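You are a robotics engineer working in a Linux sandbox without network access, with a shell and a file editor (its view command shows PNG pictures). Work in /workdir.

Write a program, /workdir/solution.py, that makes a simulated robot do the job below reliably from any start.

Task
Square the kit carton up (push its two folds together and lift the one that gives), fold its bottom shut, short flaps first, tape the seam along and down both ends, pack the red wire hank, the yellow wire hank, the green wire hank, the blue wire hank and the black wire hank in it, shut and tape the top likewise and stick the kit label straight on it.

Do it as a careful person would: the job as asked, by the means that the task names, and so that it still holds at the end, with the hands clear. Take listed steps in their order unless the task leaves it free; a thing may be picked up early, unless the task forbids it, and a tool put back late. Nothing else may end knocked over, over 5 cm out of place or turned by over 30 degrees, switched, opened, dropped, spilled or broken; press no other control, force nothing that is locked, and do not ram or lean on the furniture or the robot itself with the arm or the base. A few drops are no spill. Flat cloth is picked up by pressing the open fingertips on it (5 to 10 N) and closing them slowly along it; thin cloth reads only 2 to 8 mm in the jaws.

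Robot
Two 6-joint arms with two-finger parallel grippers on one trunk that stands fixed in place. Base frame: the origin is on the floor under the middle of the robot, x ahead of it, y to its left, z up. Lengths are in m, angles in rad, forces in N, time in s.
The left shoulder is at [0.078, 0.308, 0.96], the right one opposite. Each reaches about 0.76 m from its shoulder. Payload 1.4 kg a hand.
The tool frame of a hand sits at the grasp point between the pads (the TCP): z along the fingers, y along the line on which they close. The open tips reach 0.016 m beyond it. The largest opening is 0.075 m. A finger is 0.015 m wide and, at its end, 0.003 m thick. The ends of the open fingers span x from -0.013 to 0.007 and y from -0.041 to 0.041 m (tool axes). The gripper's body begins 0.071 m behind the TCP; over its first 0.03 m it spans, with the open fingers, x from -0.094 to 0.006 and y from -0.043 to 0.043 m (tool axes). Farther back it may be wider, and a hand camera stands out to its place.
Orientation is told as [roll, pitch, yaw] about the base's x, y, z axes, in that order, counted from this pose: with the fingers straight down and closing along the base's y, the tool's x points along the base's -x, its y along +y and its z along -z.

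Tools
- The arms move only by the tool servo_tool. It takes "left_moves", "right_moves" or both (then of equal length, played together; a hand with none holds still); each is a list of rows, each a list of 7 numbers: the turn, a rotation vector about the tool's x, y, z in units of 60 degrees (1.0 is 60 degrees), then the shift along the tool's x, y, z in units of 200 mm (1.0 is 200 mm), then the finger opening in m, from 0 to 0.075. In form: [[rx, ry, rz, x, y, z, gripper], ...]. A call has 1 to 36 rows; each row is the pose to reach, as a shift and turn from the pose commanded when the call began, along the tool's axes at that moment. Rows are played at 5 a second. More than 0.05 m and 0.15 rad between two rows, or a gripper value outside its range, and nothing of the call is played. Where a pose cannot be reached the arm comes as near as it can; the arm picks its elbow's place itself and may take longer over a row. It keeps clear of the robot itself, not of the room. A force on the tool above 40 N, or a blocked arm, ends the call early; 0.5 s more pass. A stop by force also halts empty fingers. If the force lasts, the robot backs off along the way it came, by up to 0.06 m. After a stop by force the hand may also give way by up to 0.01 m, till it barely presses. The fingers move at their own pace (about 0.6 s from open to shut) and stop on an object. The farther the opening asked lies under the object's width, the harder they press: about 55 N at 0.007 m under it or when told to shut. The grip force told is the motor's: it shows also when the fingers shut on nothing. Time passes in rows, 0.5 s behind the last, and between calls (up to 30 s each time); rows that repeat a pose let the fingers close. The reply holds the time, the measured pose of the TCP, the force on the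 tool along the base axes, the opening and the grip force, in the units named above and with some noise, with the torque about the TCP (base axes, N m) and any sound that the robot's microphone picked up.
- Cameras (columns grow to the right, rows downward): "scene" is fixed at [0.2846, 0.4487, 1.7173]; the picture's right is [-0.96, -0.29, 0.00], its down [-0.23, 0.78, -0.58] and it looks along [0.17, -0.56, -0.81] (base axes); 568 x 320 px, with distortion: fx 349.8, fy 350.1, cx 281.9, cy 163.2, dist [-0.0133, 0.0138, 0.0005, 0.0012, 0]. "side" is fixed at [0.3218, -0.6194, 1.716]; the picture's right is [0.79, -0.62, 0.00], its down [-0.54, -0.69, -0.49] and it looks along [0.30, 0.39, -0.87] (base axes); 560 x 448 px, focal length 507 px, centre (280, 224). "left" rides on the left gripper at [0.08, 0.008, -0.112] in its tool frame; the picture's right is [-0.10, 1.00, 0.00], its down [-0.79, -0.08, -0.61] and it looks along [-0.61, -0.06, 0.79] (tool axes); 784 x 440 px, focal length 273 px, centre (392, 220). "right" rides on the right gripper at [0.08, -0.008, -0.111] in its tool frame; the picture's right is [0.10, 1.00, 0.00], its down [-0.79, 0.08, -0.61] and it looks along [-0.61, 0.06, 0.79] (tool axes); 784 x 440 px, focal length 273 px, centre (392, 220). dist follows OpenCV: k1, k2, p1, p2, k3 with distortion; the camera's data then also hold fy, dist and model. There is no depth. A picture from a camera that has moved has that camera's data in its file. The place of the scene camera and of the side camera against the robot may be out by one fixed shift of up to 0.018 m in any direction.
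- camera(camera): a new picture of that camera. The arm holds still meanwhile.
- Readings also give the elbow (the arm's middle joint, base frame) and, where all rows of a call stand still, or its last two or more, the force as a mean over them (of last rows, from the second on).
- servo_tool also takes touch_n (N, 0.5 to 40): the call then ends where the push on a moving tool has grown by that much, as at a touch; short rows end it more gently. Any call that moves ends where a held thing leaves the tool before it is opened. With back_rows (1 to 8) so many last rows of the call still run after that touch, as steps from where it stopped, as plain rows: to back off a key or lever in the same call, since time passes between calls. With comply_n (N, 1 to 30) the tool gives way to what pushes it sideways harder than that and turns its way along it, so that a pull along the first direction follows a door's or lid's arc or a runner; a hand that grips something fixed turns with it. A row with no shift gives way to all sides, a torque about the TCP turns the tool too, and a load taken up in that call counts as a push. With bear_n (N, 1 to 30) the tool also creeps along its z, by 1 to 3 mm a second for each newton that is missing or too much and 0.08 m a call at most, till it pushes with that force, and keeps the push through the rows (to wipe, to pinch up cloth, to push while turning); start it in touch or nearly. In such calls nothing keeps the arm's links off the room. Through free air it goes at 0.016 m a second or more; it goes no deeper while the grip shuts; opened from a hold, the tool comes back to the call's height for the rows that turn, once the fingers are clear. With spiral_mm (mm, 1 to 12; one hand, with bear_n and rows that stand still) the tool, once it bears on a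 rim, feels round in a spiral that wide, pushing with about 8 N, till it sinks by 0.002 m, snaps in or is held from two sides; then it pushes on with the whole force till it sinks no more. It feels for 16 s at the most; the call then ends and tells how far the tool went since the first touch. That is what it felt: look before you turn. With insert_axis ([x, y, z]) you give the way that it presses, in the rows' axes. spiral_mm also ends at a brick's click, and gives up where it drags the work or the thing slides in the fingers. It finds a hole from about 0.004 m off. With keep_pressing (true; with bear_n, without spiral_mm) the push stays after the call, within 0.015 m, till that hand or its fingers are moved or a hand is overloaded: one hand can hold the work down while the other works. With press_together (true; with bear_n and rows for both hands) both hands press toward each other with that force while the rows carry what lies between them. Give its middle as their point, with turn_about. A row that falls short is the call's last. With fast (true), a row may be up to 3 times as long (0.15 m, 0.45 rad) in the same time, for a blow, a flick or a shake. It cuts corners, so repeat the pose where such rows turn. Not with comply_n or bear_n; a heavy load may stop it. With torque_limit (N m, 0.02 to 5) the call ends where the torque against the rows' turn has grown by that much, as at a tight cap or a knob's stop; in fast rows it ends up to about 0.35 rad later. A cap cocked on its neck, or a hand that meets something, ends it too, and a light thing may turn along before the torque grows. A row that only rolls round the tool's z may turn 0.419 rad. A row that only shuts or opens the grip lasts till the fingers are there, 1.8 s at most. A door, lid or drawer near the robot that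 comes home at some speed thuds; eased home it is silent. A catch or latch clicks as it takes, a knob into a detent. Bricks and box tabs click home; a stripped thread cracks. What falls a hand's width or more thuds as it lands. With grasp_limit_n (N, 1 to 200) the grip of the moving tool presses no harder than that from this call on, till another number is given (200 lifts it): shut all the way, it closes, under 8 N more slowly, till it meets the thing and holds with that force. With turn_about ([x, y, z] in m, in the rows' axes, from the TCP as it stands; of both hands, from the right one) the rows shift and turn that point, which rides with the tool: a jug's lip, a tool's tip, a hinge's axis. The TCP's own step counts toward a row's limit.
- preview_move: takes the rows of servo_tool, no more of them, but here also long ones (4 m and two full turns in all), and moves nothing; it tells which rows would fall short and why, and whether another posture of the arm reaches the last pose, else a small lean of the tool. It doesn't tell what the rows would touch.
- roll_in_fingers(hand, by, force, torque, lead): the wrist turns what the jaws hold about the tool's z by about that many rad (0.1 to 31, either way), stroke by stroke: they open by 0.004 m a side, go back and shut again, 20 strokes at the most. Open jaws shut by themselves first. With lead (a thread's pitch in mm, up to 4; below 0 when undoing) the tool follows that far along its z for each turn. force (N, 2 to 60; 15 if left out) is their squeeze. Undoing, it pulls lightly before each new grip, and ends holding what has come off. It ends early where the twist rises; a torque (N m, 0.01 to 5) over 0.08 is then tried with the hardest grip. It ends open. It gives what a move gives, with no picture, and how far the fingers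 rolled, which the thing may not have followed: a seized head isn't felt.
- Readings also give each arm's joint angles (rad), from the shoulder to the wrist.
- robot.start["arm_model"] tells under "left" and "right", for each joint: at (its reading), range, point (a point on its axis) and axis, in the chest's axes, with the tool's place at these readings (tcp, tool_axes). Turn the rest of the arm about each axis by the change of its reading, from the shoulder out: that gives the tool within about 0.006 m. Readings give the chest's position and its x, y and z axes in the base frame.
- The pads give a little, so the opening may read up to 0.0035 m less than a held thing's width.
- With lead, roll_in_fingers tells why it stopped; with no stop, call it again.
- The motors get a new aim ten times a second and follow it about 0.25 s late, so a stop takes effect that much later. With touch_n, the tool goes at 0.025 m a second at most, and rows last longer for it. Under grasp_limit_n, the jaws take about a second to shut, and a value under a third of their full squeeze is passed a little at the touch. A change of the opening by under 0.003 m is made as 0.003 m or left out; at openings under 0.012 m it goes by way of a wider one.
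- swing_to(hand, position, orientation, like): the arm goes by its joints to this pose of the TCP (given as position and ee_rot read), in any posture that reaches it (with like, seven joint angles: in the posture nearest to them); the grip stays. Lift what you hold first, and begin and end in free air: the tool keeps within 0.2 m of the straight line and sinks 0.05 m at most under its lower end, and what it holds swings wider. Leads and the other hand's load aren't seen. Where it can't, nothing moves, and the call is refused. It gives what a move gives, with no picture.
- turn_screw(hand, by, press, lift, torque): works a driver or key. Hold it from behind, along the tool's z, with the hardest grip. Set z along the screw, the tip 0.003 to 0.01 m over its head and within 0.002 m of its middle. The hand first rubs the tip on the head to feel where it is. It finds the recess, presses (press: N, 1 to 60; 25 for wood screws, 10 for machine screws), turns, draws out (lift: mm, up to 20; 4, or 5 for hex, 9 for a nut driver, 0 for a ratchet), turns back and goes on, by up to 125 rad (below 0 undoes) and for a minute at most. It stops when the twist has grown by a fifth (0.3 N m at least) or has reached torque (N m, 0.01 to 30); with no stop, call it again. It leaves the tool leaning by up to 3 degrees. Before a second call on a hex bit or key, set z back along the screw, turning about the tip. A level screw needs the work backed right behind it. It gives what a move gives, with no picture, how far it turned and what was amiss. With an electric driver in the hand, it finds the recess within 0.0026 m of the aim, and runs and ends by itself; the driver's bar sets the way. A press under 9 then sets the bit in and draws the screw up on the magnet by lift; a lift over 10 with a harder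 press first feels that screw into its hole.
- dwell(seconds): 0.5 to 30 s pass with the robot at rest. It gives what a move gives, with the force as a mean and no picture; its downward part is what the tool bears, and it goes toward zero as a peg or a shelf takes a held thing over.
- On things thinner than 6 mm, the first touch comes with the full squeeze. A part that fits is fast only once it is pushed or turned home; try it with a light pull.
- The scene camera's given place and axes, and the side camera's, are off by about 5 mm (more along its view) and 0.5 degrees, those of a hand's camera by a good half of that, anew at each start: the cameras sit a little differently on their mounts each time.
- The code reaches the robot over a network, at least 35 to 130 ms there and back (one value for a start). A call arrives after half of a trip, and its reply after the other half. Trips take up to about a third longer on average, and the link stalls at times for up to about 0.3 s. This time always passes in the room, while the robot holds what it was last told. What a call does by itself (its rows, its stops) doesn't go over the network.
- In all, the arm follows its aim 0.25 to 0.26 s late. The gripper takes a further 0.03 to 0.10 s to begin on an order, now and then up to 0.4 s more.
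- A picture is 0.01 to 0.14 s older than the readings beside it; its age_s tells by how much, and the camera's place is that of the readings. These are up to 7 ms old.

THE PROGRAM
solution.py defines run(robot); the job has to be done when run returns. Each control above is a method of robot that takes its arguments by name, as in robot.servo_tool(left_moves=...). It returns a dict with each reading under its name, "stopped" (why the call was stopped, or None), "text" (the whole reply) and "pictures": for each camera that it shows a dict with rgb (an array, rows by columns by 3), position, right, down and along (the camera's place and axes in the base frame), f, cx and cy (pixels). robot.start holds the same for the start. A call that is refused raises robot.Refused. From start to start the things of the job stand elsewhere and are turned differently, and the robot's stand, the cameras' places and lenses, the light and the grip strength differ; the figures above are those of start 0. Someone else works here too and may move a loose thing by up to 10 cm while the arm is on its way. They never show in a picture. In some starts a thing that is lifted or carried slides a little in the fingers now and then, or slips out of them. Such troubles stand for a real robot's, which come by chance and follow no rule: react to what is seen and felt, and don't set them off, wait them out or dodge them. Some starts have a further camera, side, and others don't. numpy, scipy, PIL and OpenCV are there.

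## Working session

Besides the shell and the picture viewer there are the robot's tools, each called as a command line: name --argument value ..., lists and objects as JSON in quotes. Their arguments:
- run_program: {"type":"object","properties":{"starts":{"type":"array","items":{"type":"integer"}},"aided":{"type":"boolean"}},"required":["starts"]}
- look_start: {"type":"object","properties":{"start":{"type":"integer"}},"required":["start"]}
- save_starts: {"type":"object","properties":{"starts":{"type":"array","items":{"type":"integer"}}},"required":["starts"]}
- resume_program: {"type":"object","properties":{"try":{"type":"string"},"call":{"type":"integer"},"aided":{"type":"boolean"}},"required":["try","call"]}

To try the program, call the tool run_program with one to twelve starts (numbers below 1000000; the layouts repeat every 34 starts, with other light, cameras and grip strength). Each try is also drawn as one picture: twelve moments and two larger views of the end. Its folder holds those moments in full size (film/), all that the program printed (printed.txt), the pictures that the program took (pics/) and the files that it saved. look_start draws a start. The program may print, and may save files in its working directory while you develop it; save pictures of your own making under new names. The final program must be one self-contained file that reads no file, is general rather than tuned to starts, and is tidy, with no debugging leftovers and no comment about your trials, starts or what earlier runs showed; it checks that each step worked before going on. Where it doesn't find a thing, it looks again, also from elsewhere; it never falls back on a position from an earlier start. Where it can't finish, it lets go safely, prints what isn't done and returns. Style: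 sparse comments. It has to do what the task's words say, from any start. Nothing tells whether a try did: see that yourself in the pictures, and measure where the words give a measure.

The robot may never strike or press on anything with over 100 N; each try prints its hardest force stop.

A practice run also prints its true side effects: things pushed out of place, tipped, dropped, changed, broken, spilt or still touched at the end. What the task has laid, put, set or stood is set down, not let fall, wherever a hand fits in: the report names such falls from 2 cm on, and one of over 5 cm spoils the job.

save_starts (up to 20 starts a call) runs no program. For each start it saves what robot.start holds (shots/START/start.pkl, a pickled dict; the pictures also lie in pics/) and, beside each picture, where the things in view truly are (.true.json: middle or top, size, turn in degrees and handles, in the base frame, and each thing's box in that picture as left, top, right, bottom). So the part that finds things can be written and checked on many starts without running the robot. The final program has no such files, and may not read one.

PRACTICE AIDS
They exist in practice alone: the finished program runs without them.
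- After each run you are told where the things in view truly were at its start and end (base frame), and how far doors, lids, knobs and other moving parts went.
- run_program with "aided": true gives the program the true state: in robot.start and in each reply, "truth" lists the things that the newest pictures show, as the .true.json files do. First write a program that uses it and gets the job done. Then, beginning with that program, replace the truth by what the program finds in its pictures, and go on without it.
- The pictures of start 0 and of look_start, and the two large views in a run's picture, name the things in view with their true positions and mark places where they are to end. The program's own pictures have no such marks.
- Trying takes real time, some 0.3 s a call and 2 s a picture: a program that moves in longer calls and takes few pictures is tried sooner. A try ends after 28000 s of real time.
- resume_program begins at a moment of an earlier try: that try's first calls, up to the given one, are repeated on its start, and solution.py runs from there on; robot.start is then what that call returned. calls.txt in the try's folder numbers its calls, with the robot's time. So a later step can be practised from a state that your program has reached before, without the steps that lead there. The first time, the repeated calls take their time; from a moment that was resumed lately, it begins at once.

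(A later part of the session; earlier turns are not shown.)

View /workdir/out/a.png

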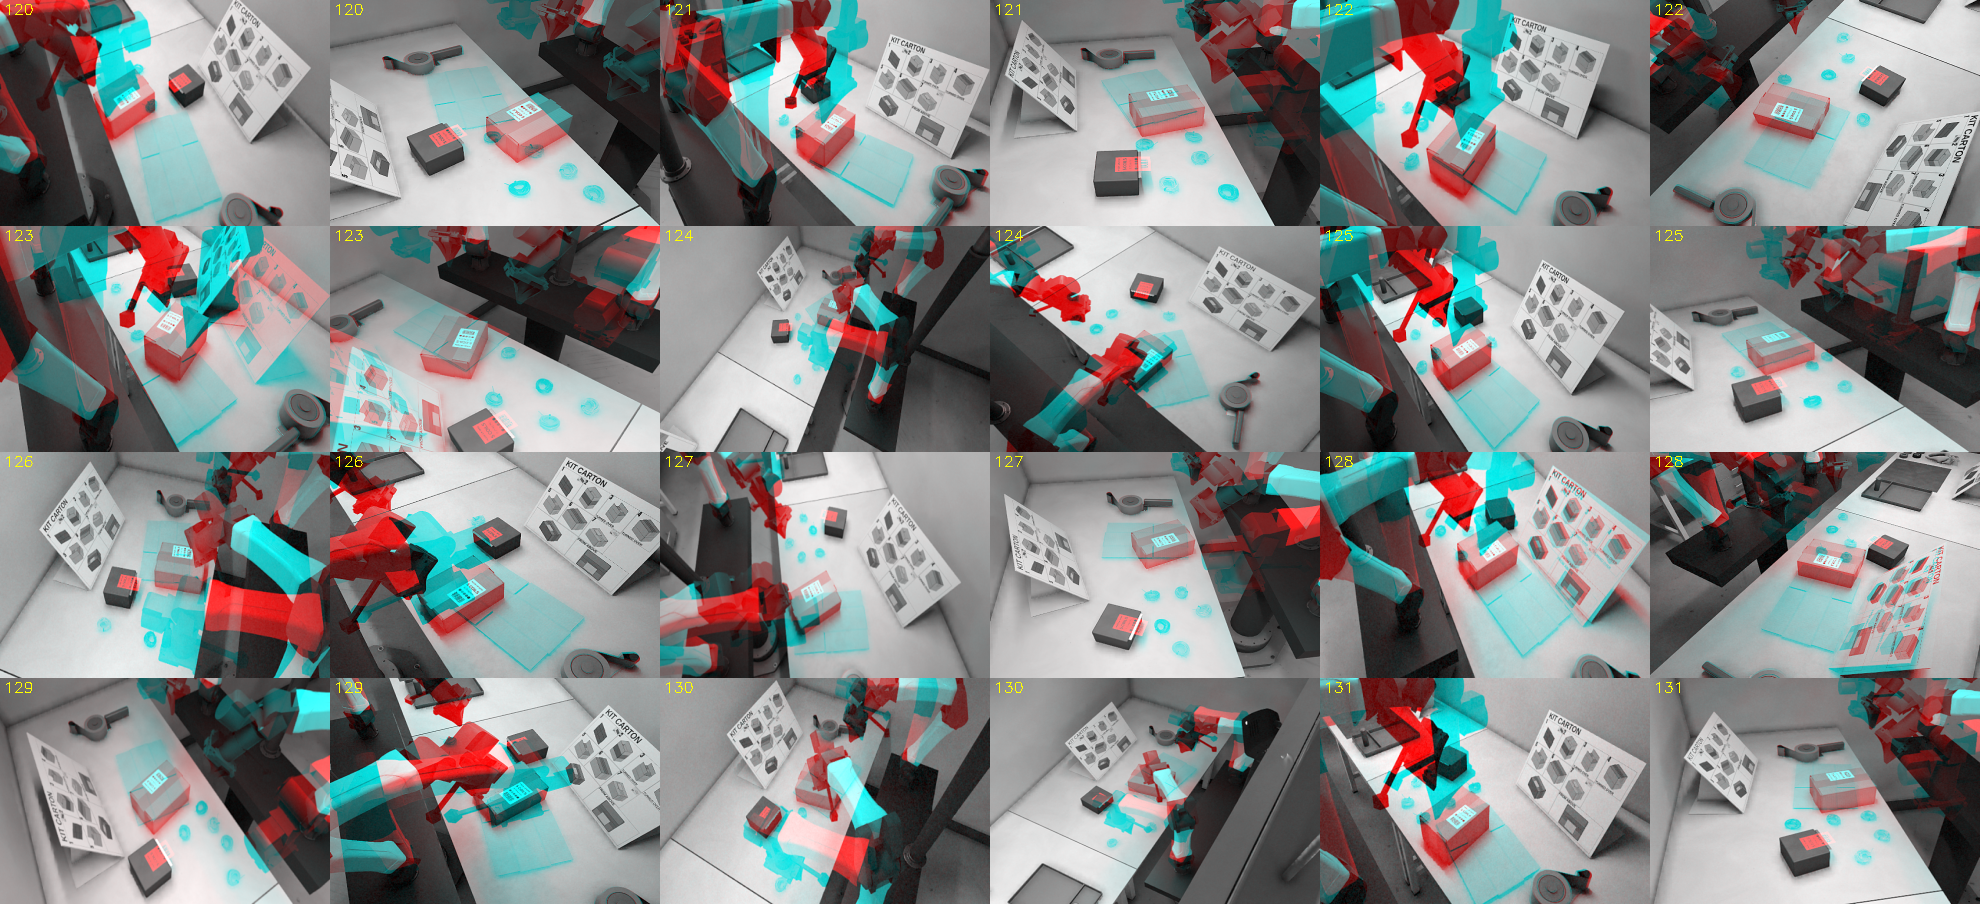

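```bash
cd /workdir; cp solution.py dev/final_111.py; rm -rf src_111; cp -r src src_111; python -c "import solution"
```

```text
(no output)
```

run_program --starts '[157,162,132,133,134,135,136,137,138,139,149,150]'

```text
start 157: the program ran to its end; ended at 735 s after 478 calls; force stops 1, the hardest at 40 N; side effects: none; picture: runs/112_start157/film.png
truly, at the start (base frame, m): kit carton middle [0.354, -0.106, 0.742], turned -87.0 degrees; wire hank middle [0.318, 0.046, 0.753], turned 94.0 degrees; kit carton inside top [0.314, -0.107, 0.813], turned -87.0 degrees; wire hank middle [0.358, 0.347, 0.753], turned -122.0 degrees; wire hank middle [0.463, 0.288, 0.753], turned 72.0 degrees; wire hank middle [0.494, 0.128, 0.753], turned -35.0 degrees; wire hank middle [0.372, 0.215, 0.753], turned 45.0 degrees; kit label middle [0.588, 0.215, 0.815], turned -107.0 degrees; kit carton left bottom flap middle [0.275, -0.079, 0.748], turned to 0.0 degrees (shut 90.0, open 0.0); kit carton left wall middle [0.353, -0.075, 0.748], turned to 2.0 degrees (shut 90.0, open 0.0); kit carton front bottom flap middle [0.273, -0.109, 0.742], turned to 0.0 degrees (shut 90.0, open 0.0); kit carton left top flap middle [0.43, -0.072, 0.748], turned to 0.0 degrees (shut 90.0, open 0.0); kit carton front top flap middle [0.435, -0.102, 0.742], turned to 0.0 degrees (shut 90.0, open 0.0); kit carton back bottom flap middle [0.279, -0.249, 0.751], turned to 0.0 degrees (shut 90.0, open 0.0); kit carton back wall middle [0.36, -0.245, 0.751], turned to 178.0 degrees (shut 90.0, open 0.0); kit carton right bottom flap middle [0.284, -0.279, 0.744], turned to -0.0 degrees (shut 90.0, open 0.0)
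truly, at the end (base frame, m): kit carton middle [0.383, -0.015, 0.787], turned 27.0 degrees; kit label middle [0.393, -0.055, 0.835], turned -63.0 degrees; kit carton left top flap middle [0.353, -0.112, 0.829], turned to 90.6 degrees (shut 90.0, open 0.0); kit carton left wall middle [0.321, -0.126, 0.787], turned to 92.5 degrees (shut 90.0, open 0.0); kit carton back top flap middle [0.425, -0.114, 0.833], turned to 90.1 degrees (shut 90.0, open 0.0); kit carton back wall middle [0.441, -0.146, 0.787], turned to 87.5 degrees (shut 90.0, open 0.0); kit carton front top flap middle [0.398, -0.047, 0.833], turned to 90.4 degrees (shut 90.0, open 0.0); kit carton right top flap middle [0.47, -0.05, 0.827], turned to 93.8 degrees (shut 90.0, open 0.0); kit carton right wall middle [0.503, -0.035, 0.787], turned to 92.5 degrees (shut 90.0, open 0.0); label feeder middle [0.625, 0.204, 0.777], turned -107.0 degrees; red tape gun middle [0.561, -0.481, 0.769], turned 0.0 degrees
truly, parts that move: kit carton left bottom flap turns from 90 (shut) to 0 (open) degrees: 0 at the start, 0 to 159.3 on the way, 89.7 at the end; kit carton left wall turns from 90 (shut) to 0 (open) degrees: 2 at the start, 2 to 99.7 on the way, 92.5 at the end; kit carton front bottom flap turns from 90 (shut) to 0 (open) degrees: 0 at the start, 0 to 90.4 on the way, 90 at the end; kit carton left top flap turns from 90 (shut) to 0 (open) degrees: 0 at the start, 0 to 149.9 on the way, 90.6 at the end; kit carton front top flap turns from 90 (shut) to 0 (open) degrees: 0 at the start, -1.5 to 90.4 on the way, 90.4 at the end; kit carton back bottom flap turns from 90 (shut) to 0 (open) degrees: 0 at the start, -23.5 to 90.7 on the way, 90.1 at the end; kit carton back wall turns from 90 (shut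) to 0 (open) degrees: 178 at the start, 45 to 178 on the way, 87.5 at the end; kit carton right bottom flap turns from 90 (shut) to 0 (open) degrees: -0 at the start, -0 to 152.9 on the way, 89.8 at the end
Done: find the things
Done: square the carton up
Done: fold its bottom shut
Done: tape its bottom
Done: pack the hanks
Done: fold its top shut
Done: tape its top
Done: stick the label on
Done: leave the tape gun in its place

start 162: the program ran to its end; ended at 788 s after 518 calls; force stops 0; side effects: none; picture: runs/112_start162/film.png
truly, at the start (base frame, m): kit carton middle [0.434, -0.233, 0.742], turned -80.0 degrees; wire hank middle [0.322, -0.048, 0.753], turned 76.0 degrees; kit carton inside top [0.395, -0.24, 0.813], turned -80.0 degrees; wire hank middle [0.399, 0.068, 0.753], turned 16.0 degrees; wire hank middle [0.277, 0.229, 0.753], turned 109.0 degrees; wire hank middle [0.429, -0.043, 0.753], turned 3.0 degrees; wire hank middle [0.287, 0.115, 0.753], turned 66.0 degrees; kit label middle [0.518, 0.059, 0.815], turned -100.0 degrees; kit carton left bottom flap middle [0.352, -0.217, 0.748], turned to 0.0 degrees (shut 90.0, open 0.0); kit carton front bottom flap middle [0.354, -0.247, 0.742], turned to 0.0 degrees (shut 90.0, open 0.0); kit carton left wall middle [0.428, -0.203, 0.748], turned to 2.0 degrees (shut 90.0, open 0.0); kit carton back bottom flap middle [0.379, -0.385, 0.751], turned to 0.0 degrees (shut 90.0, open 0.0); kit carton left top flap middle [0.504, -0.189, 0.748], turned to 0.0 degrees (shut 90.0, open 0.0); label feeder middle [0.556, 0.052, 0.777], turned -100.0 degrees; kit carton front top flap middle [0.513, -0.218, 0.742], turned to 0.0 degrees (shut 90.0, open 0.0); kit carton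 back wall middle [0.459, -0.37, 0.751], turned to 178.0 degrees (shut 90.0, open 0.0)
truly, at the end (base frame, m): kit carton middle [0.4, -0.053, 0.787], turned 9.0 degrees; kit label middle [0.414, -0.162, 0.835], turned -82.0 degrees; kit carton left top flap middle [0.343, -0.136, 0.829], turned to 90.9 degrees (shut 90.0, open 0.0); kit carton back top flap middle [0.411, -0.16, 0.833], turned to 90.2 degrees (shut 90.0, open 0.0); kit carton back wall middle [0.416, -0.196, 0.787], turned to 87.5 degrees (shut 90.0, open 0.0); kit carton left wall middle [0.308, -0.14, 0.787], turned to 92.5 degrees (shut 90.0, open 0.0); kit carton front top flap middle [0.406, -0.088, 0.833], turned to 90.2 degrees (shut 90.0, open 0.0); kit carton right top flap middle [0.473, -0.112, 0.828], turned to 92.5 degrees (shut 90.0, open 0.0); kit carton right wall middle [0.509, -0.108, 0.787], turned to 92.5 degrees (shut 90.0, open 0.0); tote middle [0.418, 0.597, 0.782], turned -90.0 degrees; carton leaflet middle [0.683, -0.28, 0.873], turned -86.0 degrees; label feeder middle [0.556, 0.052, 0.777], turned -100.0 degrees
truly, parts that move: kit carton left bottom flap turns from 90 (shut) to 0 (open) degrees: 0 at the start, 0 to 157.6 on the way, 89.7 at the end; kit carton front bottom flap turns from 90 (shut) to 0 (open) degrees: 0 at the start, 0 to 90.5 on the way, 90 at the end; kit carton left wall turns from 90 (shut) to 0 (open) degrees: 2 at the start, 2 to 99.8 on the way, 92.5 at the end; kit carton back bottom flap turns from 90 (shut) to 0 (open) degrees: 0 at the start, -23.6 to 90.5 on the way, 90 at the end; kit carton left top flap turns from 90 (shut) to 0 (open) degrees: 0 at the start, 0 to 153.6 on the way, 90.9 at the end; kit carton front top flap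 turns from 90 (shut) to 0 (open) degrees: 0 at the start, -1.5 to 90.4 on the way, 90.2 at the end; kit carton back wall turns from 90 (shut) to 0 (open) degrees: 178 at the start, 45 to 178 on the way, 87.5 at the end; kit carton back top flap turns from 90 (shut) to 0 (open) degrees: 0 at the start, -1.3 to 90.4 on the way, 90.2 at the end
Done: find the things
Done: square the carton up
Done: fold its bottom shut
Done: tape its bottom
Done: pack the hanks
Done: fold its top shut
Done: tape its top
Done: stick the label on
Done: leave the tape gun in its place

start 132: the program ran to its end; ended at 751 s after 485 calls; force stops 0; side effects: none; picture: runs/112_start132/film.png
truly, at the start (base frame, m): kit carton middle [0.42, -0.078, 0.742], turned -59.0 degrees; wire hank middle [0.267, 0.066, 0.753], turned -16.0 degrees; kit carton inside top [0.386, -0.098, 0.813], turned -59.0 degrees; wire hank middle [0.383, 0.238, 0.753], turned -114.0 degrees; wire hank middle [0.495, 0.249, 0.753], turned 168.0 degrees; wire hank middle [0.348, 0.146, 0.753], turned 165.0 degrees; wire hank middle [0.279, 0.309, 0.753], turned -165.0 degrees; kit label middle [0.549, 0.108, 0.815], turned -91.0 degrees; kit carton left bottom flap middle [0.338, -0.092, 0.748], turned to 0.0 degrees (shut 90.0, open 0.0); kit carton front bottom flap middle [0.35, -0.12, 0.742], turned to 0.0 degrees (shut 90.0, open 0.0); kit carton left wall middle [0.404, -0.052, 0.748], turned to 2.0 degrees (shut 90.0, open 0.0); kit carton left top flap middle [0.471, -0.013, 0.748], turned to 0.0 degrees (shut 90.0, open 0.0); kit carton front top flap middle [0.49, -0.037, 0.742], turned to 0.0 degrees (shut 90.0, open 0.0); kit carton back bottom flap middle [0.421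, -0.24, 0.751], turned to 0.0 degrees (shut 90.0, open 0.0); kit carton back wall middle [0.491, -0.199, 0.751], turned to 178.0 degrees (shut 90.0, open 0.0); kit carton back top flap middle [0.561, -0.157, 0.751], turned to 0.0 degrees (shut 90.0, open 0.0)
truly, at the end (base frame, m): kit carton middle [0.45, -0.068, 0.787], turned 4.0 degrees; kit label middle [0.452, -0.175, 0.835], turned -89.0 degrees; kit carton left top flap middle [0.388, -0.144, 0.829], turned to 89.9 degrees (shut 90.0, open 0.0); kit carton back top flap middle [0.456, -0.176, 0.833], turned to 90.2 degrees (shut 90.0, open 0.0); kit carton left wall middle [0.353, -0.146, 0.787], turned to 90.5 degrees (shut 90.0, open 0.0); kit carton back wall middle [0.458, -0.211, 0.787], turned to 89.5 degrees (shut 90.0, open 0.0); kit carton front top flap middle [0.453, -0.103, 0.833], turned to 90.1 degrees (shut 90.0, open 0.0); kit carton right top flap middle [0.52, -0.135, 0.827], turned to 93.3 degrees (shut 90.0, open 0.0); kit carton right wall middle [0.556, -0.133, 0.787], turned to 90.5 degrees (shut 90.0, open 0.0); red tape gun middle [0.44, -0.557, 0.769], turned 24.0 degrees; label feeder middle [0.587, 0.107, 0.777], turned -91.0 degrees
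truly, parts that move: kit carton left bottom flap turns from 90 (shut) to 0 (open) degrees: 0 at the start, 0 to 157.2 on the way, 89.7 at the end; kit carton front bottom flap turns from 90 (shut) to 0 (open) degrees: 0 at the start, 0 to 90.4 on the way, 90 at the end; kit carton left wall turns from 90 (shut) to 0 (open) degrees: 2 at the start, 2 to 101.1 on the way, 90.5 at the end; kit carton left top flap turns from 90 (shut) to 0 (open) degrees: 0 at the start, 0 to 151.2 on the way, 89.9 at the end; kit carton front top flap turns from 90 (shut) to 0 (open) degrees: 0 at the start, -1.5 to 90.6 on the way, 90.1 at the end; kit carton back bottom flap turns from 90 (shut) to 0 (open) degrees: 0 at the start, -23.6 to 90.5 on the way, 90 at the end; kit carton back wall turns from 90 (shut) to 0 (open) degrees: 178 at the start, 45 to 178 on the way, 89.5 at the end; kit carton back top flap turns from 90 (shut) to 0 (open) degrees: 0 at the start, -1.8 to 90.6 on the way, 90.2 at the end
Done: find the things
Done: square the carton up
Done: fold its bottom shut
Done: tape its bottom
Done: pack the hanks
Done: fold its top shut
Done: tape its top
Done: stick the label on
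Done: leave the tape gun in its place

start 133: the program ran to its end; ended at 912 s after 578 calls; force stops 0; side effects: none; picture: runs/112_start133/film.png
truly, at the start (base frame, m): kit carton middle [0.489, -0.113, 0.742], turned -115.0 degrees; wire hank middle [0.304, -0.03, 0.753], turned 96.0 degrees; kit carton inside top [0.453, -0.096, 0.813], turned -115.0 degrees; wire hank middle [0.327, 0.143, 0.753], turned -138.0 degrees; wire hank middle [0.357, 0.327, 0.753], turned 82.0 degrees; wire hank middle [0.443, 0.117, 0.753], turned -5.0 degrees; wire hank middle [0.492, 0.266, 0.753], turned 84.0 degrees; kit label middle [0.536, 0.094, 0.815], turned -94.0 degrees; kit carton back bottom flap middle [0.356, -0.205, 0.751], turned to 0.0 degrees (shut 90.0, open 0.0); kit carton front bottom flap middle [0.416, -0.078, 0.742], turned to 0.0 degrees (shut 90.0, open 0.0); label feeder middle [0.574, 0.092, 0.777], turned -94.0 degrees; kit carton left bottom flap middle [0.432, -0.053, 0.748], turned to 0.0 degrees (shut 90.0, open 0.0); kit carton right bottom flap middle [0.347, -0.234, 0.744], turned to -0.0 degrees (shut 90.0, open 0.0); kit carton back wall middle [0.43, -0.239, 0.751], turned to 178.0 degrees (shut 90.0, open 0.0); kit carton left wall middle [0.502, -0.085, 0.748], turned to 2.0 degrees (shut 90.0, open 0.0); kit carton right wall middle [0.417, -0.267, 0.744], turned to 2.0 degrees (shut 90.0, open 0.0)
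truly, at the end (base frame, m): kit carton middle [0.41, -0.033, 0.787], turned 20.0 degrees; kit label middle [0.443, -0.135, 0.835], turned -70.0 degrees; kit carton left top flap middle [0.37, -0.126, 0.829], turned to 90.6 degrees (shut 90.0, open 0.0); kit carton left wall middle [0.336, -0.137, 0.787], turned to 92.5 degrees (shut 90.0, open 0.0); kit carton back top flap middle [0.441, -0.137, 0.833], turned to 90.2 degrees (shut 90.0, open 0.0); kit carton back wall middle [0.454, -0.17, 0.787], turned to 87.5 degrees (shut 90.0, open 0.0); kit carton front top flap middle [0.422, -0.067, 0.833], turned to 90.2 degrees (shut 90.0, open 0.0); kit carton right top flap middle [0.493, -0.077, 0.828], turned to 92.5 degrees (shut 90.0, open 0.0); red tape gun middle [0.459, -0.519, 0.769], turned 27.0 degrees; kit carton right wall middle [0.527, -0.067, 0.787], turned to 92.5 degrees (shut 90.0, open 0.0); label feeder middle [0.574, 0.092, 0.777], turned -94.0 degrees
truly, parts that move: kit carton back bottom flap turns from 90 (shut) to 0 (open) degrees: 0 at the start, -23.4 to 90.6 on the way, 90 at the end; kit carton front bottom flap turns from 90 (shut) to 0 (open) degrees: 0 at the start, -3.1 to 90.4 on the way, 90 at the end; kit carton left bottom flap turns from 90 (shut) to 0 (open) degrees: 0 at the start, 0 to 157.2 on the way, 89.7 at the end; kit carton right bottom flap turns from 90 (shut) to 0 (open) degrees: -0 at the start, -0 to 156.3 on the way, 89.7 at the end; kit carton back wall turns from 90 (shut) to 0 (open) degrees: 178 at the start, 45 to 178 on the way, 87.5 at the end; kit carton left wall turns from 90 (shut) to 0 (open) degrees: 2 at the start, 2 to 100.1 on the way, 92.5 at the end; kit carton right wall turns from 90 (shut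) to 0 (open) degrees: 2 at the start, 2 to 135 on the way, 92.5 at the end; kit carton back top flap turns from 90 (shut) to 0 (open) degrees: 0 at the start, -1.8 to 90.4 on the way, 90.2 at the end
Done: find the things
Done: square the carton up
Done: fold its bottom shut
Done: tape its bottom
Done: pack the hanks
Done: fold its top shut
Done: tape its top
Done: stick the label on
Done: leave the tape gun in its place

start 134: the program ran to its end; ended at 929 s after 619 calls; force stops 0; side effects: none; picture: runs/112_start134/film.png
truly, at the start (base frame, m): kit carton middle [0.408, -0.311, 0.742], turned -88.0 degrees; wire hank middle [0.41, -0.151, 0.753], turned -46.0 degrees; kit carton inside top [0.369, -0.312, 0.813], turned -88.0 degrees; wire hank middle [0.303, 0.204, 0.753], turned 100.0 degrees; wire hank middle [0.423, -0.019, 0.753], turned -132.0 degrees; wire hank middle [0.438, 0.121, 0.753], turned 69.0 degrees; wire hank middle [0.306, -0.08, 0.753], turned 99.0 degrees; kit label middle [0.581, -0.04, 0.815], turned -118.0 degrees; kit carton left bottom flap middle [0.33, -0.284, 0.748], turned to 0.0 degrees (shut 90.0, open 0.0); kit carton front bottom flap middle [0.327, -0.314, 0.742], turned to 0.0 degrees (shut 90.0, open 0.0); kit carton left wall middle [0.407, -0.281, 0.748], turned to 2.0 degrees (shut 90.0, open 0.0); kit carton back bottom flap middle [0.332, -0.454, 0.751], turned to 0.0 degrees (shut 90.0, open 0.0); kit carton back wall middle [0.414, -0.451, 0.751], turned to 178.0 degrees (shut 90.0, open 0.0); kit carton left top flap middle [0.485, -0.278, 0.748], turned to 0.0 degrees (shut 90.0, open 0.0); kit carton front top flap middle [0.49, -0.308, 0.742], turned to 0.0 degrees (shut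 90.0, open 0.0); kit carton back top flap middle [0.495, -0.448, 0.751], turned to 0.0 degrees (shut 90.0, open 0.0)
truly, at the end (base frame, m): kit carton middle [0.47, -0.149, 0.787], turned 1.0 degrees; kit label middle [0.467, -0.248, 0.835], turned -88.0 degrees; kit carton left top flap middle [0.402, -0.223, 0.829], turned to 89.9 degrees (shut 90.0, open 0.0); kit carton left wall middle [0.366, -0.222, 0.787], turned to 92.6 degrees (shut 90.0, open 0.0); kit carton back top flap middle [0.466, -0.257, 0.833], turned to 90.2 degrees (shut 90.0, open 0.0); kit carton front top flap middle [0.471, -0.184, 0.833], turned to 90.1 degrees (shut 90.0, open 0.0); kit carton back wall middle [0.466, -0.292, 0.787], turned to 87.4 degrees (shut 90.0, open 0.0); kit carton right top flap middle [0.534, -0.218, 0.827], turned to 93.6 degrees (shut 90.0, open 0.0); kit carton right wall middle [0.57, -0.219, 0.787], turned to 92.6 degrees (shut 90.0, open 0.0); tote middle [0.468, 0.597, 0.782], turned -90.0 degrees
truly, parts that move: kit carton left bottom flap turns from 90 (shut) to 0 (open) degrees: 0 at the start, 0 to 155.8 on the way, 89.7 at the end; kit carton front bottom flap turns from 90 (shut) to 0 (open) degrees: 0 at the start, -1.5 to 90.4 on the way, 90 at the end; kit carton left wall turns from 90 (shut) to 0 (open) degrees: 2 at the start, 2 to 102.5 on the way, 92.6 at the end; kit carton back bottom flap turns from 90 (shut) to 0 (open) degrees: 0 at the start, -22.8 to 90.5 on the way, 90 at the end; kit carton back wall turns from 90 (shut) to 0 (open) degrees: 178 at the start, 45 to 178 on the way, 87.4 at the end; kit carton left top flap turns from 90 (shut) to 0 (open) degrees: 0 at the start, 0 to 151.3 on the way, 89.9 at the end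; kit carton front top flap turns from 90 (shut) to 0 (open) degrees: 0 at the start, 0 to 90.4 on the way, 90.1 at the end; kit carton back top flap turns from 90 (shut) to 0 (open) degrees: 0 at the start, -2.6 to 90.4 on the way, 90.2 at the end
Done: find the things
Done: square the carton up
Done: fold its bottom shut
Done: tape its bottom
Done: pack the hanks
Done: fold its top shut
Done: tape its top
Done: stick the label on
Done: leave the tape gun in its place

start 135: the program ran to its end; ended at 528 s after 353 calls; force stops 0; side effects: hank blue is still touched; picture: runs/112_start135/film.png
truly, at the start (base frame, m): kit carton middle [0.342, -0.102, 0.742], turned -79.0 degrees; wire hank middle [0.307, 0.076, 0.753], turned -59.0 degrees; kit carton inside top [0.303, -0.11, 0.813], turned -79.0 degrees; wire hank middle [0.314, 0.349, 0.753], turned 154.0 degrees; wire hank middle [0.3, 0.186, 0.753], turned 95.0 degrees; wire hank middle [0.529, 0.041, 0.753], turned -3.0 degrees; wire hank middle [0.397, 0.238, 0.753], turned -99.0 degrees; kit label middle [0.484, 0.204, 0.815], turned -114.0 degrees; kit carton left bottom flap middle [0.26, -0.087, 0.748], turned to 0.0 degrees (shut 90.0, open 0.0); kit carton left wall middle [0.336, -0.073, 0.748], turned to 2.0 degrees (shut 90.0, open 0.0); kit carton front bottom flap middle [0.262, -0.117, 0.742], turned to 0.0 degrees (shut 90.0, open 0.0); label feeder middle [0.518, 0.188, 0.777], turned -114.0 degrees; kit carton left top flap middle [0.412, -0.058, 0.748], turned to 0.0 degrees (shut 90.0, open 0.0); kit carton front top flap middle [0.422, -0.087, 0.742], turned to 0.0 degrees (shut 90.0, open 0.0); kit carton back bottom flap middle [0.288, -0.255,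 0.751], turned to 0.0 degrees (shut 90.0, open 0.0); kit carton back wall middle [0.368, -0.24, 0.751], turned to 178.0 degrees (shut 90.0, open 0.0)
truly, at the end (base frame, m): kit carton middle [0.459, -0.05, 0.787], turned -50.0 degrees; wire hank middle [0.304, 0.282, 0.99], turned 27.0 degrees; wire hank middle [0.397, 0.238, 0.753], turned -99.0 degrees; kit label middle [0.484, 0.204, 0.815], turned -114.0 degrees; kit carton back top flap middle [0.35, -0.144, 0.869], turned to 0.9 degrees (shut 90.0, open 0.0); kit carton right top flap middle [0.471, -0.176, 0.865], turned to -2.3 degrees (shut 90.0, open 0.0); kit carton back wall middle [0.35, -0.144, 0.787], turned to 90.4 degrees (shut 90.0, open 0.0); kit carton right wall middle [0.47, -0.175, 0.787], turned to 89.6 degrees (shut 90.0, open 0.0); kit carton left top flap middle [0.338, -0.02, 0.865], turned to 0.2 degrees (shut 90.0, open 0.0); kit carton front top flap middle [0.458, -0.05, 0.869], turned to 0.2 degrees (shut 90.0, open 0.0); label feeder middle [0.518, 0.188, 0.777], turned -114.0 degrees; kit carton right bottom flap middle [0.447, -0.148, 0.746], turned to 90.1 degrees (shut 90.0, open 0.0); kit carton left wall middle [0.338, -0.02, 0.787], turned to 89.6 degrees (shut 90.0, open 0.0); red tape gun middle [0.512, -0.556, 0.769], turned 1.0 degrees
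truly, parts that move: kit carton left bottom flap turns from 90 (shut) to 0 (open) degrees: 0 at the start, 0 to 158.5 on the way, 90.1 at the end; kit carton left wall turns from 90 (shut) to 0 (open) degrees: 2 at the start, 2 to 101.1 on the way, 89.6 at the end; kit carton front bottom flap turns from 90 (shut) to 0 (open) degrees: 0 at the start, 0 to 90.5 on the way, 90.4 at the end; kit carton left top flap turns from 90 (shut) to 0 (open) degrees: 0 at the start, 0 to 0.2 on the way, 0.2 at the end; kit carton front top flap turns from 90 (shut) to 0 (open) degrees: 0 at the start, -2.2 to 0.8 on the way, 0.2 at the end; kit carton back bottom flap turns from 90 (shut) to 0 (open) degrees: 0 at the start, -21.4 to 90.6 on the way, 90.3 at the end; kit carton back wall turns from 90 (shut) to 0 (open) degrees: 178 at the start, 45 to 178 on the way, 90.4 at the end; kit carton back top flap turns from 90 (shut) to 0 (open) degrees: 0 at the start, -0.4 to 3.3 on the way, 0.9 at the end
Done: find the things
Done: square the carton up
Done: fold its bottom shut
Done: tape its bottom
Stopped, as the blue hank is not to be seen. Not done: pack the hanks, fold its top shut, tape its top, stick the label on, leave the tape gun in its place

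start 136: the program ran to its end; ended at 1084 s after 745 calls; force stops 1, the hardest at 40 N; side effects: none; picture: runs/112_start136/film.png
truly, at the start (base frame, m): kit carton middle [0.487, -0.304, 0.742], turned -66.0 degrees; wire hank middle [0.512, 0.037, 0.753], turned -13.0 degrees; kit carton inside top [0.451, -0.32, 0.813], turned -66.0 degrees; wire hank middle [0.521, 0.194, 0.753], turned -65.0 degrees; wire hank middle [0.437, 0.031, 0.753], turned -93.0 degrees; wire hank middle [0.429, -0.08, 0.753], turned 142.0 degrees; wire hank middle [0.656, 0.089, 0.753], turned 46.0 degrees; kit label middle [0.631, -0.057, 0.815], turned -72.0 degrees; kit carton left bottom flap middle [0.404, -0.309, 0.748], turned to 0.0 degrees (shut 90.0, open 0.0); kit carton front bottom flap middle [0.413, -0.338, 0.742], turned to 0.0 degrees (shut 90.0, open 0.0); kit carton left wall middle [0.474, -0.277, 0.748], turned to 2.0 degrees (shut 90.0, open 0.0); tote middle [0.568, 0.547, 0.782], turned -90.0 degrees; kit carton left top flap middle [0.545, -0.245, 0.748], turned to 0.0 degrees (shut 90.0, open 0.0); kit carton front top flap middle [0.561, -0.271, 0.742], turned to 0.0 degrees (shut 90.0, open 0.0); kit carton back bottom flap middle [0.47, -0.465, 0.751], turned to 0.0 degrees (shut 90.0, open 0.0); kit carton back wall middle [0.544, -0.432, 0.751], turned to 178.0 degrees (shut 90.0, open 0.0)
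truly, at the end (base frame, m): kit carton middle [0.452, -0.098, 0.787], turned -8.0 degrees; kit label middle [0.436, -0.211, 0.835], turned -102.0 degrees; kit carton left top flap middle [0.379, -0.16, 0.829], turned to 90.6 degrees (shut 90.0, open 0.0); kit carton back top flap middle [0.441, -0.205, 0.833], turned to 90.3 degrees (shut 90.0, open 0.0); kit carton back wall middle [0.436, -0.241, 0.787], turned to 91.2 degrees (shut 90.0, open 0.0); kit carton left wall middle [0.343, -0.156, 0.787], turned to 88.8 degrees (shut 90.0, open 0.0); kit carton front top flap middle [0.448, -0.133, 0.833], turned to 90.1 degrees (shut 90.0, open 0.0); kit carton right top flap middle [0.51, -0.179, 0.827], turned to 92.9 degrees (shut 90.0, open 0.0); kit carton right wall middle [0.545, -0.183, 0.787], turned to 88.8 degrees (shut 90.0, open 0.0); tote middle [0.568, 0.547, 0.782], turned -90.0 degrees; red tape gun middle [0.572, -0.548, 0.769], turned 34.0 degrees
truly, parts that move: kit carton left bottom flap turns from 90 (shut) to 0 (open) degrees: 0 at the start, 0 to 156.8 on the way, 89.7 at the end; kit carton front bottom flap turns from 90 (shut) to 0 (open) degrees: 0 at the start, -2.1 to 90.4 on the way, 90 at the end; kit carton left wall turns from 90 (shut) to 0 (open) degrees: 2 at the start, 2 to 98.2 on the way, 88.8 at the end; kit carton left top flap turns from 90 (shut) to 0 (open) degrees: 0 at the start, 0 to 153.1 on the way, 90.6 at the end; kit carton front top flap turns from 90 (shut) to 0 (open) degrees: 0 at the start, -0.2 to 90.5 on the way, 90.1 at the end; kit carton back bottom flap turns from 90 (shut) to 0 (open) degrees: 0 at the start, -21.6 to 90.6 on the way, 90 at the end; kit carton back wall turns from 90 (shut) to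 0 (open) degrees: 178 at the start, 45 to 178 on the way, 91.2 at the end; kit carton back top flap turns from 90 (shut) to 0 (open) degrees: 0 at the start, -2.4 to 90.5 on the way, 90.3 at the end
Done: find the things
Done: square the carton up
Done: fold its bottom shut
Done: tape its bottom
Done: pack the hanks
Done: fold its top shut
Done: tape its top
Done: stick the label on
Done: leave the tape gun in its place

start 137: the program ran to its end; ended at 765 s after 498 calls; force stops 0; side effects: none; picture: runs/112_start137/film.png
truly, at the start (base frame, m): wire hank middle [0.359, 0.211, 0.753], turned -12.0 degrees; kit carton inside top [0.506, -0.068, 0.813], turned -173.0 degrees; wire hank middle [0.456, 0.174, 0.753], turned 29.0 degrees; wire hank middle [0.366, 0.363, 0.753], turned 41.0 degrees; wire hank middle [0.465, 0.083, 0.753], turned -2.0 degrees; wire hank middle [0.455, 0.261, 0.753], turned 154.0 degrees; kit label middle [0.561, 0.173, 0.815], turned -90.0 degrees; kit carton back bottom flap middle [0.362, -0.044, 0.751], turned to 0.0 degrees (shut 90.0, open 0.0); kit carton right bottom flap middle [0.332, -0.052, 0.744], turned to -0.0 degrees (shut 90.0, open 0.0); kit carton back wall middle [0.372, -0.125, 0.751], turned to 178.0 degrees (shut 90.0, open 0.0); kit carton back top flap middle [0.382, -0.205, 0.751], turned to 0.0 degrees (shut 90.0, open 0.0); kit carton right top flap middle [0.352, -0.205, 0.744], turned to -0.0 degrees (shut 90.0, open 0.0); kit carton front bottom flap middle [0.501, -0.027, 0.742], turned to 0.0 degrees (shut 90.0, open 0.0); kit carton left bottom flap middle [0.531, -0.027, 0.748], turned to 0.0 degrees (shut 90.0, open 0.0); kit carton left wall middle [0.541,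 -0.103, 0.748], turned to 2.0 degrees (shut 90.0, open 0.0); kit carton front top flap middle [0.521, -0.188, 0.742], turned to 0.0 degrees (shut 90.0, open 0.0)
truly, at the end (base frame, m): kit carton middle [0.451, -0.074, 0.787], turned 7.0 degrees; kit label middle [0.462, -0.179, 0.835], turned -82.0 degrees; kit carton left top flap middle [0.395, -0.153, 0.829], turned to 90.0 degrees (shut 90.0, open 0.0); kit carton left wall middle [0.359, -0.158, 0.787], turned to 89.6 degrees (shut 90.0, open 0.0); kit carton back top flap middle [0.465, -0.181, 0.833], turned to 90.2 degrees (shut 90.0, open 0.0); kit carton back wall middle [0.47, -0.216, 0.787], turned to 90.4 degrees (shut 90.0, open 0.0); kit carton front top flap middle [0.456, -0.109, 0.833], turned to 90.3 degrees (shut 90.0, open 0.0); kit carton right top flap middle [0.526, -0.137, 0.827], turned to 94.0 degrees (shut 90.0, open 0.0); red tape gun middle [0.462, -0.477, 0.769], turned 9.0 degrees; kit carton right wall middle [0.562, -0.133, 0.787], turned to 89.6 degrees (shut 90.0, open 0.0); label feeder middle [0.599, 0.173, 0.777], turned -90.0 degrees
truly, parts that move: kit carton back bottom flap turns from 90 (shut) to 0 (open) degrees: 0 at the start, -23.6 to 90.6 on the way, 90 at the end; kit carton right bottom flap turns from 90 (shut) to 0 (open) degrees: -0 at the start, -0 to 156.8 on the way, 89.7 at the end; kit carton back wall turns from 90 (shut) to 0 (open) degrees: 178 at the start, 45 to 178 on the way, 90.4 at the end; kit carton back top flap turns from 90 (shut) to 0 (open) degrees: 0 at the start, -1.4 to 90.6 on the way, 90.2 at the end; kit carton right top flap turns from 90 (shut) to 0 (open) degrees: -0 at the start, -13.6 to 158.3 on the way, 94 at the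 end; kit carton front bottom flap turns from 90 (shut) to 0 (open) degrees: 0 at the start, -1.5 to 90.6 on the way, 90 at the end; kit carton left bottom flap turns from 90 (shut) to 0 (open) degrees: 0 at the start, 0 to 156.4 on the way, 89.9 at the end; kit carton left wall turns from 90 (shut) to 0 (open) degrees: 2 at the start, 2 to 96.9 on the way, 89.6 at the end
Done: find the things
Done: square the carton up
Done: fold its bottom shut
Done: tape its bottom
Done: pack the hanks
Done: fold its top shut
Done: tape its top
Done: stick the label on
Done: leave the tape gun in its place

start 138: the program ran to its end; ended at 814 s after 501 calls; force stops 0; side effects: none; picture: runs/112_start138/film.png
truly, at the start (base frame, m): kit carton middle [0.487, -0.207, 0.742], turned -104.0 degrees; wire hank middle [0.39, 0.002, 0.753], turned -91.0 degrees; kit carton inside top [0.448, -0.198, 0.813], turned -104.0 degrees; wire hank middle [0.41, 0.098, 0.753], turned -86.0 degrees; wire hank middle [0.482, 0.223, 0.753], turned 19.0 degrees; wire hank middle [0.514, 0.056, 0.753], turned 88.0 degrees; wire hank middle [0.358, 0.187, 0.753], turned -45.0 degrees; kit label middle [0.622, 0.119, 0.815], turned -83.0 degrees; kit carton left bottom flap middle [0.419, -0.159, 0.748], turned to 0.0 degrees (shut 90.0, open 0.0); kit carton front bottom flap middle [0.408, -0.187, 0.742], turned to 0.0 degrees (shut 90.0, open 0.0); kit carton left wall middle [0.494, -0.178, 0.748], turned to 2.0 degrees (shut 90.0, open 0.0); kit carton back bottom flap middle [0.374, -0.323, 0.751], turned to 0.0 degrees (shut 90.0, open 0.0); kit carton right bottom flap middle [0.37, -0.353, 0.744], turned to -0.0 degrees (shut 90.0, open 0.0); kit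 carton back wall middle [0.453, -0.343, 0.751], turned to 178.0 degrees (shut 90.0, open 0.0); kit carton left top flap middle [0.569, -0.197, 0.748], turned to 0.0 degrees (shut 90.0, open 0.0); kit carton right wall middle [0.445, -0.372, 0.744], turned to 2.0 degrees (shut 90.0, open 0.0)
truly, at the end (base frame, m): kit carton middle [0.437, -0.072, 0.787], turned 6.0 degrees; kit label middle [0.451, -0.176, 0.835], turned -83.0 degrees; kit carton left top flap middle [0.379, -0.15, 0.828], turned to 92.4 degrees (shut 90.0, open 0.0); kit carton back top flap middle [0.45, -0.18, 0.833], turned to 90.5 degrees (shut 90.0, open 0.0); kit carton left wall middle [0.344, -0.154, 0.787], turned to 89.5 degrees (shut 90.0, open 0.0); kit carton back wall middle [0.453, -0.215, 0.787], turned to 90.5 degrees (shut 90.0, open 0.0); kit carton front top flap middle [0.441, -0.108, 0.833], turned to 90.4 degrees (shut 90.0, open 0.0); kit carton right top flap middle [0.511, -0.137, 0.826], turned to 94.5 degrees (shut 90.0, open 0.0); kit carton right wall middle [0.547, -0.133, 0.787], turned to 89.5 degrees (shut 90.0, open 0.0); red tape gun middle [0.561, -0.504, 0.769], turned -11.0 degrees
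truly, parts that move: kit carton left bottom flap turns from 90 (shut) to 0 (open) degrees: 0 at the start, 0 to 159 on the way, 89.9 at the end; kit carton front bottom flap turns from 90 (shut) to 0 (open) degrees: 0 at the start, -1.5 to 90.5 on the way, 90 at the end; kit carton left wall turns from 90 (shut) to 0 (open) degrees: 2 at the start, 2 to 101.1 on the way, 89.5 at the end; kit carton back bottom flap turns from 90 (shut) to 0 (open) degrees: 0 at the start, -20.6 to 90.7 on the way, 90 at the end; kit carton right bottom flap turns from 90 (shut) to 0 (open) degrees: -0 at the start, -0 to 153.5 on the way, 89.9 at the end; kit carton back wall turns from 90 (shut) to 0 (open) degrees: 178 at the start, 45 to 178 on the way, 90.5 at the end; kit carton left top flap turns from 90 (shut) to 0 (open) degrees: 0 at the start, 0 to 155.1 on the way, 92.4 at the end; kit carton right wall turns from 90 (shut) to 0 (open) degrees: 2 at the start, 2 to 135 on the way, 89.5 at the end
Done: find the things
Done: square the carton up
Done: fold its bottom shut
Done: tape its bottom
Done: pack the hanks
Done: fold its top shut
Done: tape its top
Done: stick the label on
Done: leave the tape gun in its place

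start 139: the program ran to its end; ended at 849 s after 554 calls; force stops 0; side effects: none; picture: runs/112_start139/film.png
truly, at the start (base frame, m): kit carton middle [0.485, -0.277, 0.742], turned -57.0 degrees; wire hank middle [0.402, -0.073, 0.753], turned -22.0 degrees; kit carton inside top [0.452, -0.298, 0.813], turned -57.0 degrees; wire hank middle [0.43, 0.107, 0.753], turned -36.0 degrees; wire hank middle [0.642, 0.151, 0.753], turned 54.0 degrees; wire hank middle [0.525, 0.229, 0.753], turned 86.0 degrees; wire hank middle [0.505, 0.007, 0.753], turned 0.0 degrees; kit label middle [0.631, -0.012, 0.815], turned -65.0 degrees; kit carton left bottom flap middle [0.404, -0.294, 0.748], turned to 0.0 degrees (shut 90.0, open 0.0); kit carton left wall middle [0.469, -0.252, 0.748], turned to 2.0 degrees (shut 90.0, open 0.0); kit carton front bottom flap middle [0.417, -0.321, 0.742], turned to 0.0 degrees (shut 90.0, open 0.0); kit carton left top flap middle [0.533, -0.209, 0.748], turned to 0.0 degrees (shut 90.0, open 0.0); kit carton front top flap middle [0.553, -0.232, 0.742], turned to 0.0 degrees (shut 90.0, open 0.0); kit carton back bottom flap middle [0.494, -0.438, 0.751], turned to 0.0 degrees (shut 90.0, open 0.0); kit carton back wall middle [0.562, -0.394, 0.751], turned to 178.0 degrees (shut 90.0, open 0.0); tote middle [0.568, 0.597, 0.782], turned -90.0 degrees
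truly, at the end (base frame, m): kit carton middle [0.45, -0.093, 0.787], turned 4.0 degrees; kit label middle [0.456, -0.201, 0.835], turned -88.0 degrees; kit carton left top flap middle [0.39, -0.168, 0.826], turned to 95.2 degrees (shut 90.0, open 0.0); kit carton back top flap middle [0.459, -0.201, 0.833], turned to 90.8 degrees (shut 90.0, open 0.0); kit carton left wall middle [0.354, -0.171, 0.787], turned to 89.1 degrees (shut 90.0, open 0.0); kit carton back wall middle [0.462, -0.236, 0.787], turned to 90.9 degrees (shut 90.0, open 0.0); kit carton front top flap middle [0.453, -0.129, 0.833], turned to 90.2 degrees (shut 90.0, open 0.0); kit carton right top flap middle [0.522, -0.161, 0.824], turned to 97.7 degrees (shut 90.0, open 0.0); kit carton right wall middle [0.558, -0.158, 0.787], turned to 89.1 degrees (shut 90.0, open 0.0)
truly, parts that move: kit carton left bottom flap turns from 90 (shut) to 0 (open) degrees: 0 at the start, 0 to 156.7 on the way, 89.7 at the end; kit carton left wall turns from 90 (shut) to 0 (open) degrees: 2 at the start, 2 to 100.6 on the way, 89.1 at the end; kit carton front bottom flap turns from 90 (shut) to 0 (open) degrees: 0 at the start, -1.2 to 90.4 on the way, 90 at the end; kit carton left top flap turns from 90 (shut) to 0 (open) degrees: 0 at the start, 0 to 155 on the way, 95.2 at the end; kit carton front top flap turns from 90 (shut) to 0 (open) degrees: 0 at the start, -1 to 90.5 on the way, 90.2 at the end; kit carton back bottom flap turns from 90 (shut) to 0 (open) degrees: 0 at the start, -21.3 to 90.6 on the way, 90 at the end; kit carton back wall turns from 90 (shut) to 0 (open) degrees: 178 at the start, 45 to 178 on the way, 90.9 at the end; kit carton back top flap turns from 90 (shut) to 0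 (open) degrees: 0 at the start, -3.4 to 90.9 on the way, 90.8 at the end
Done: find the things
Done: square the carton up
Done: fold its bottom shut
Done: tape its bottom
Done: pack the hanks
Done: fold its top shut
Done: tape its top
Done: stick the label on
Done: leave the tape gun in its place

start 149: the program ran to its end; ended at 891 s after 565 calls; force stops 0; side effects: none; picture: runs/112_start149/film.png
truly, at the start (base frame, m): kit carton middle [0.473, -0.212, 0.742], turned -104.0 degrees; wire hank middle [0.496, -0.023, 0.753], turned -3.0 degrees; kit carton inside top [0.434, -0.203, 0.813], turned -104.0 degrees; wire hank middle [0.397, 0.005, 0.753], turned -28.0 degrees; wire hank middle [0.441, 0.198, 0.753], turned -26.0 degrees; wire hank middle [0.55, 0.064, 0.753], turned 172.0 degrees; wire hank middle [0.66, -0.106, 0.753], turned -174.0 degrees; kit label middle [0.645, 0.016, 0.815], turned -63.0 degrees; kit carton front bottom flap middle [0.394, -0.193, 0.742], turned to 0.0 degrees (shut 90.0, open 0.0); kit carton left bottom flap middle [0.404, -0.165, 0.748], turned to 0.0 degrees (shut 90.0, open 0.0); kit carton back bottom flap middle [0.361, -0.329, 0.751], turned to 0.0 degrees (shut 90.0, open 0.0); kit carton left wall middle [0.48, -0.183, 0.748], turned to 2.0 degrees (shut 90.0, open 0.0); kit carton right bottom flap middle [0.358, -0.36, 0.744], turned to -0.0 degrees (shut 90.0, open 0.0); kit carton back wall middle [0.44, -0.348, 0.751], turned to 178.0 degrees (shut 90.0, open 0.0); kit carton right wall middle [0.433, -0.378, 0.744], turned to 2.0 degrees (shut 90.0, open 0.0); kit carton left top flap middle [0.555, -0.201, 0.748], turned to 0.0 degrees (shut 90.0, open 0.0)
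truly, at the end (base frame, m): kit carton middle [0.44, -0.059, 0.787], turned 5.0 degrees; kit label middle [0.448, -0.169, 0.835], turned -86.0 degrees; kit carton left top flap middle [0.38, -0.137, 0.827], turned to 93.0 degrees (shut 90.0, open 0.0); kit carton back top flap middle [0.447, -0.166, 0.833], turned to 90.4 degrees (shut 90.0, open 0.0); kit carton left wall middle [0.344, -0.139, 0.787], turned to 91.0 degrees (shut 90.0, open 0.0); kit carton back wall middle [0.451, -0.202, 0.787], turned to 89.0 degrees (shut 90.0, open 0.0); kit carton front top flap middle [0.444, -0.094, 0.833], turned to 90.4 degrees (shut 90.0, open 0.0); kit carton right top flap middle [0.511, -0.124, 0.827], turned to 94.1 degrees (shut 90.0, open 0.0); tote middle [0.518, 0.597, 0.782], turned -90.0 degrees
truly, parts that move: kit carton front bottom flap turns from 90 (shut) to 0 (open) degrees: 0 at the start, -0.1 to 90.5 on the way, 90 at the end; kit carton left bottom flap turns from 90 (shut) to 0 (open) degrees: 0 at the start, 0 to 153.9 on the way, 89.7 at the end; kit carton back bottom flap turns from 90 (shut) to 0 (open) degrees: 0 at the start, -19.4 to 90.6 on the way, 90 at the end; kit carton left wall turns from 90 (shut) to 0 (open) degrees: 2 at the start, 2 to 95.9 on the way, 91 at the end; kit carton right bottom flap turns from 90 (shut) to 0 (open) degrees: -0 at the start, -0 to 156 on the way, 89.9 at the end; kit carton back wall turns from 90 (shut) to 0 (open) degrees: 178 at the start, 45 to 178 on the way, 89 at the end; kit carton right wall turns from 90 (shut) to 0 (open) degrees: 2 at the start, 2 to 135 on the way, 91 at the end; kit carton left top flap turns from 90 (shut) to 0 (open) degrees: 0 at the start, 0 to 156.3 on the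 way, 93 at the end
Done: find the things
Done: square the carton up
Done: fold its bottom shut
Done: tape its bottom
Done: pack the hanks
Done: fold its top shut
Done: tape its top
Done: stick the label on
Done: leave the tape gun in its place

start 150: the program ran to its end; ended at 899 s after 557 calls; force stops 0; side effects: none; picture: runs/112_start150/film.png
truly, at the start (base frame, m): kit carton middle [0.451, -0.356, 0.742], turned -129.0 degrees; wire hank middle [0.446, -0.122, 0.753], turned -72.0 degrees; kit carton inside top [0.42, -0.332, 0.813], turned -129.0 degrees; wire hank middle [0.479, 0.029, 0.753], turned 24.0 degrees; wire hank middle [0.481, 0.12, 0.753], turned 78.0 degrees; wire hank middle [0.348, 0.091, 0.753], turned -44.0 degrees; wire hank middle [0.301, -0.005, 0.753], turned -103.0 degrees; kit label middle [0.595, 0.06, 0.815], turned -81.0 degrees; kit carton left bottom flap middle [0.41, -0.285, 0.748], turned to 0.0 degrees (shut 90.0, open 0.0); kit carton front bottom flap middle [0.388, -0.306, 0.742], turned to 0.0 degrees (shut 90.0, open 0.0); kit carton left wall middle [0.47, -0.333, 0.748], turned to 2.0 degrees (shut 90.0, open 0.0); tote middle [0.468, 0.597, 0.782], turned -90.0 degrees; kit carton back bottom flap middle [0.301, -0.415, 0.751], turned to 0.0 degrees (shut 90.0, open 0.0); kit carton right bottom flap middle [0.285, -0.441, 0.744], turned to -0.0 degrees (shut 90.0, open 0.0); kit carton back wall middle [0.364, -0.466, 0.751], turned to 178.0 degrees (shut 90.0, open 0.0); kit carton left top flap middle [0.531, -0.381, 0.748], turned to 0.0 degrees (shut 90.0, open 0.0)
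truly, at the end (base frame, m): kit carton middle [0.459, -0.089, 0.787], turned 8.0 degrees; kit label middle [0.47, -0.193, 0.836], turned -80.0 degrees; kit carton left top flap middle [0.402, -0.17, 0.828], turned to 91.3 degrees (shut 90.0, open 0.0); kit carton left wall middle [0.366, -0.174, 0.787], turned to 91.4 degrees (shut 90.0, open 0.0); kit carton back top flap middle [0.47, -0.196, 0.833], turned to 90.2 degrees (shut 90.0, open 0.0); kit carton back wall middle [0.475, -0.231, 0.787], turned to 88.6 degrees (shut 90.0, open 0.0); kit carton front top flap middle [0.464, -0.124, 0.834], turned to 88.0 degrees (shut 90.0, open 0.0); kit carton right top flap middle [0.533, -0.15, 0.827], turned to 92.9 degrees (shut 90.0, open 0.0); kit carton right wall middle [0.568, -0.146, 0.787], turned to 91.4 degrees (shut 90.0, open 0.0); tote middle [0.468, 0.597, 0.782], turned -90.0 degrees
truly, parts that move: kit carton left bottom flap turns from 90 (shut) to 0 (open) degrees: 0 at the start, 0 to 158.2 on the way, 89.9 at the end; kit carton front bottom flap turns from 90 (shut) to 0 (open) degrees: 0 at the start, 0 to 90.5 on the way, 90 at the end; kit carton left wall turns from 90 (shut) to 0 (open) degrees: 2 at the start, 2 to 96.4 on the way, 91.4 at the end; kit carton back bottom flap turns from 90 (shut) to 0 (open) degrees: 0 at the start, -19.6 to 90.5 on the way, 90 at the end; kit carton right bottom flap turns from 90 (shut) to 0 (open) degrees: -0 at the start, -0 to 153.3 on the way, 89.8 at the end; kit carton back wall turns from 90 (shut) to 0 (open) degrees: 178 at the start, 45 to 178 on the way, 88.6 at the end; kit carton left top flap turns from 90 (shut) to 0 (open) degrees: 0 at the start, 0 to 154.1 on the way, 91.3 at the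 end; kit carton front top flap turns from 90 (shut) to 0 (open) degrees: 0 at the start, -1.3 to 90.5 on the way, 88 at the end
Done: find the things
Done: square the carton up
Done: fold its bottom shut
Done: tape its bottom
Done: pack the hanks
Done: fold its top shut
Done: tape its top
Done: stick the label on
Done: leave the tape gun in its place
```

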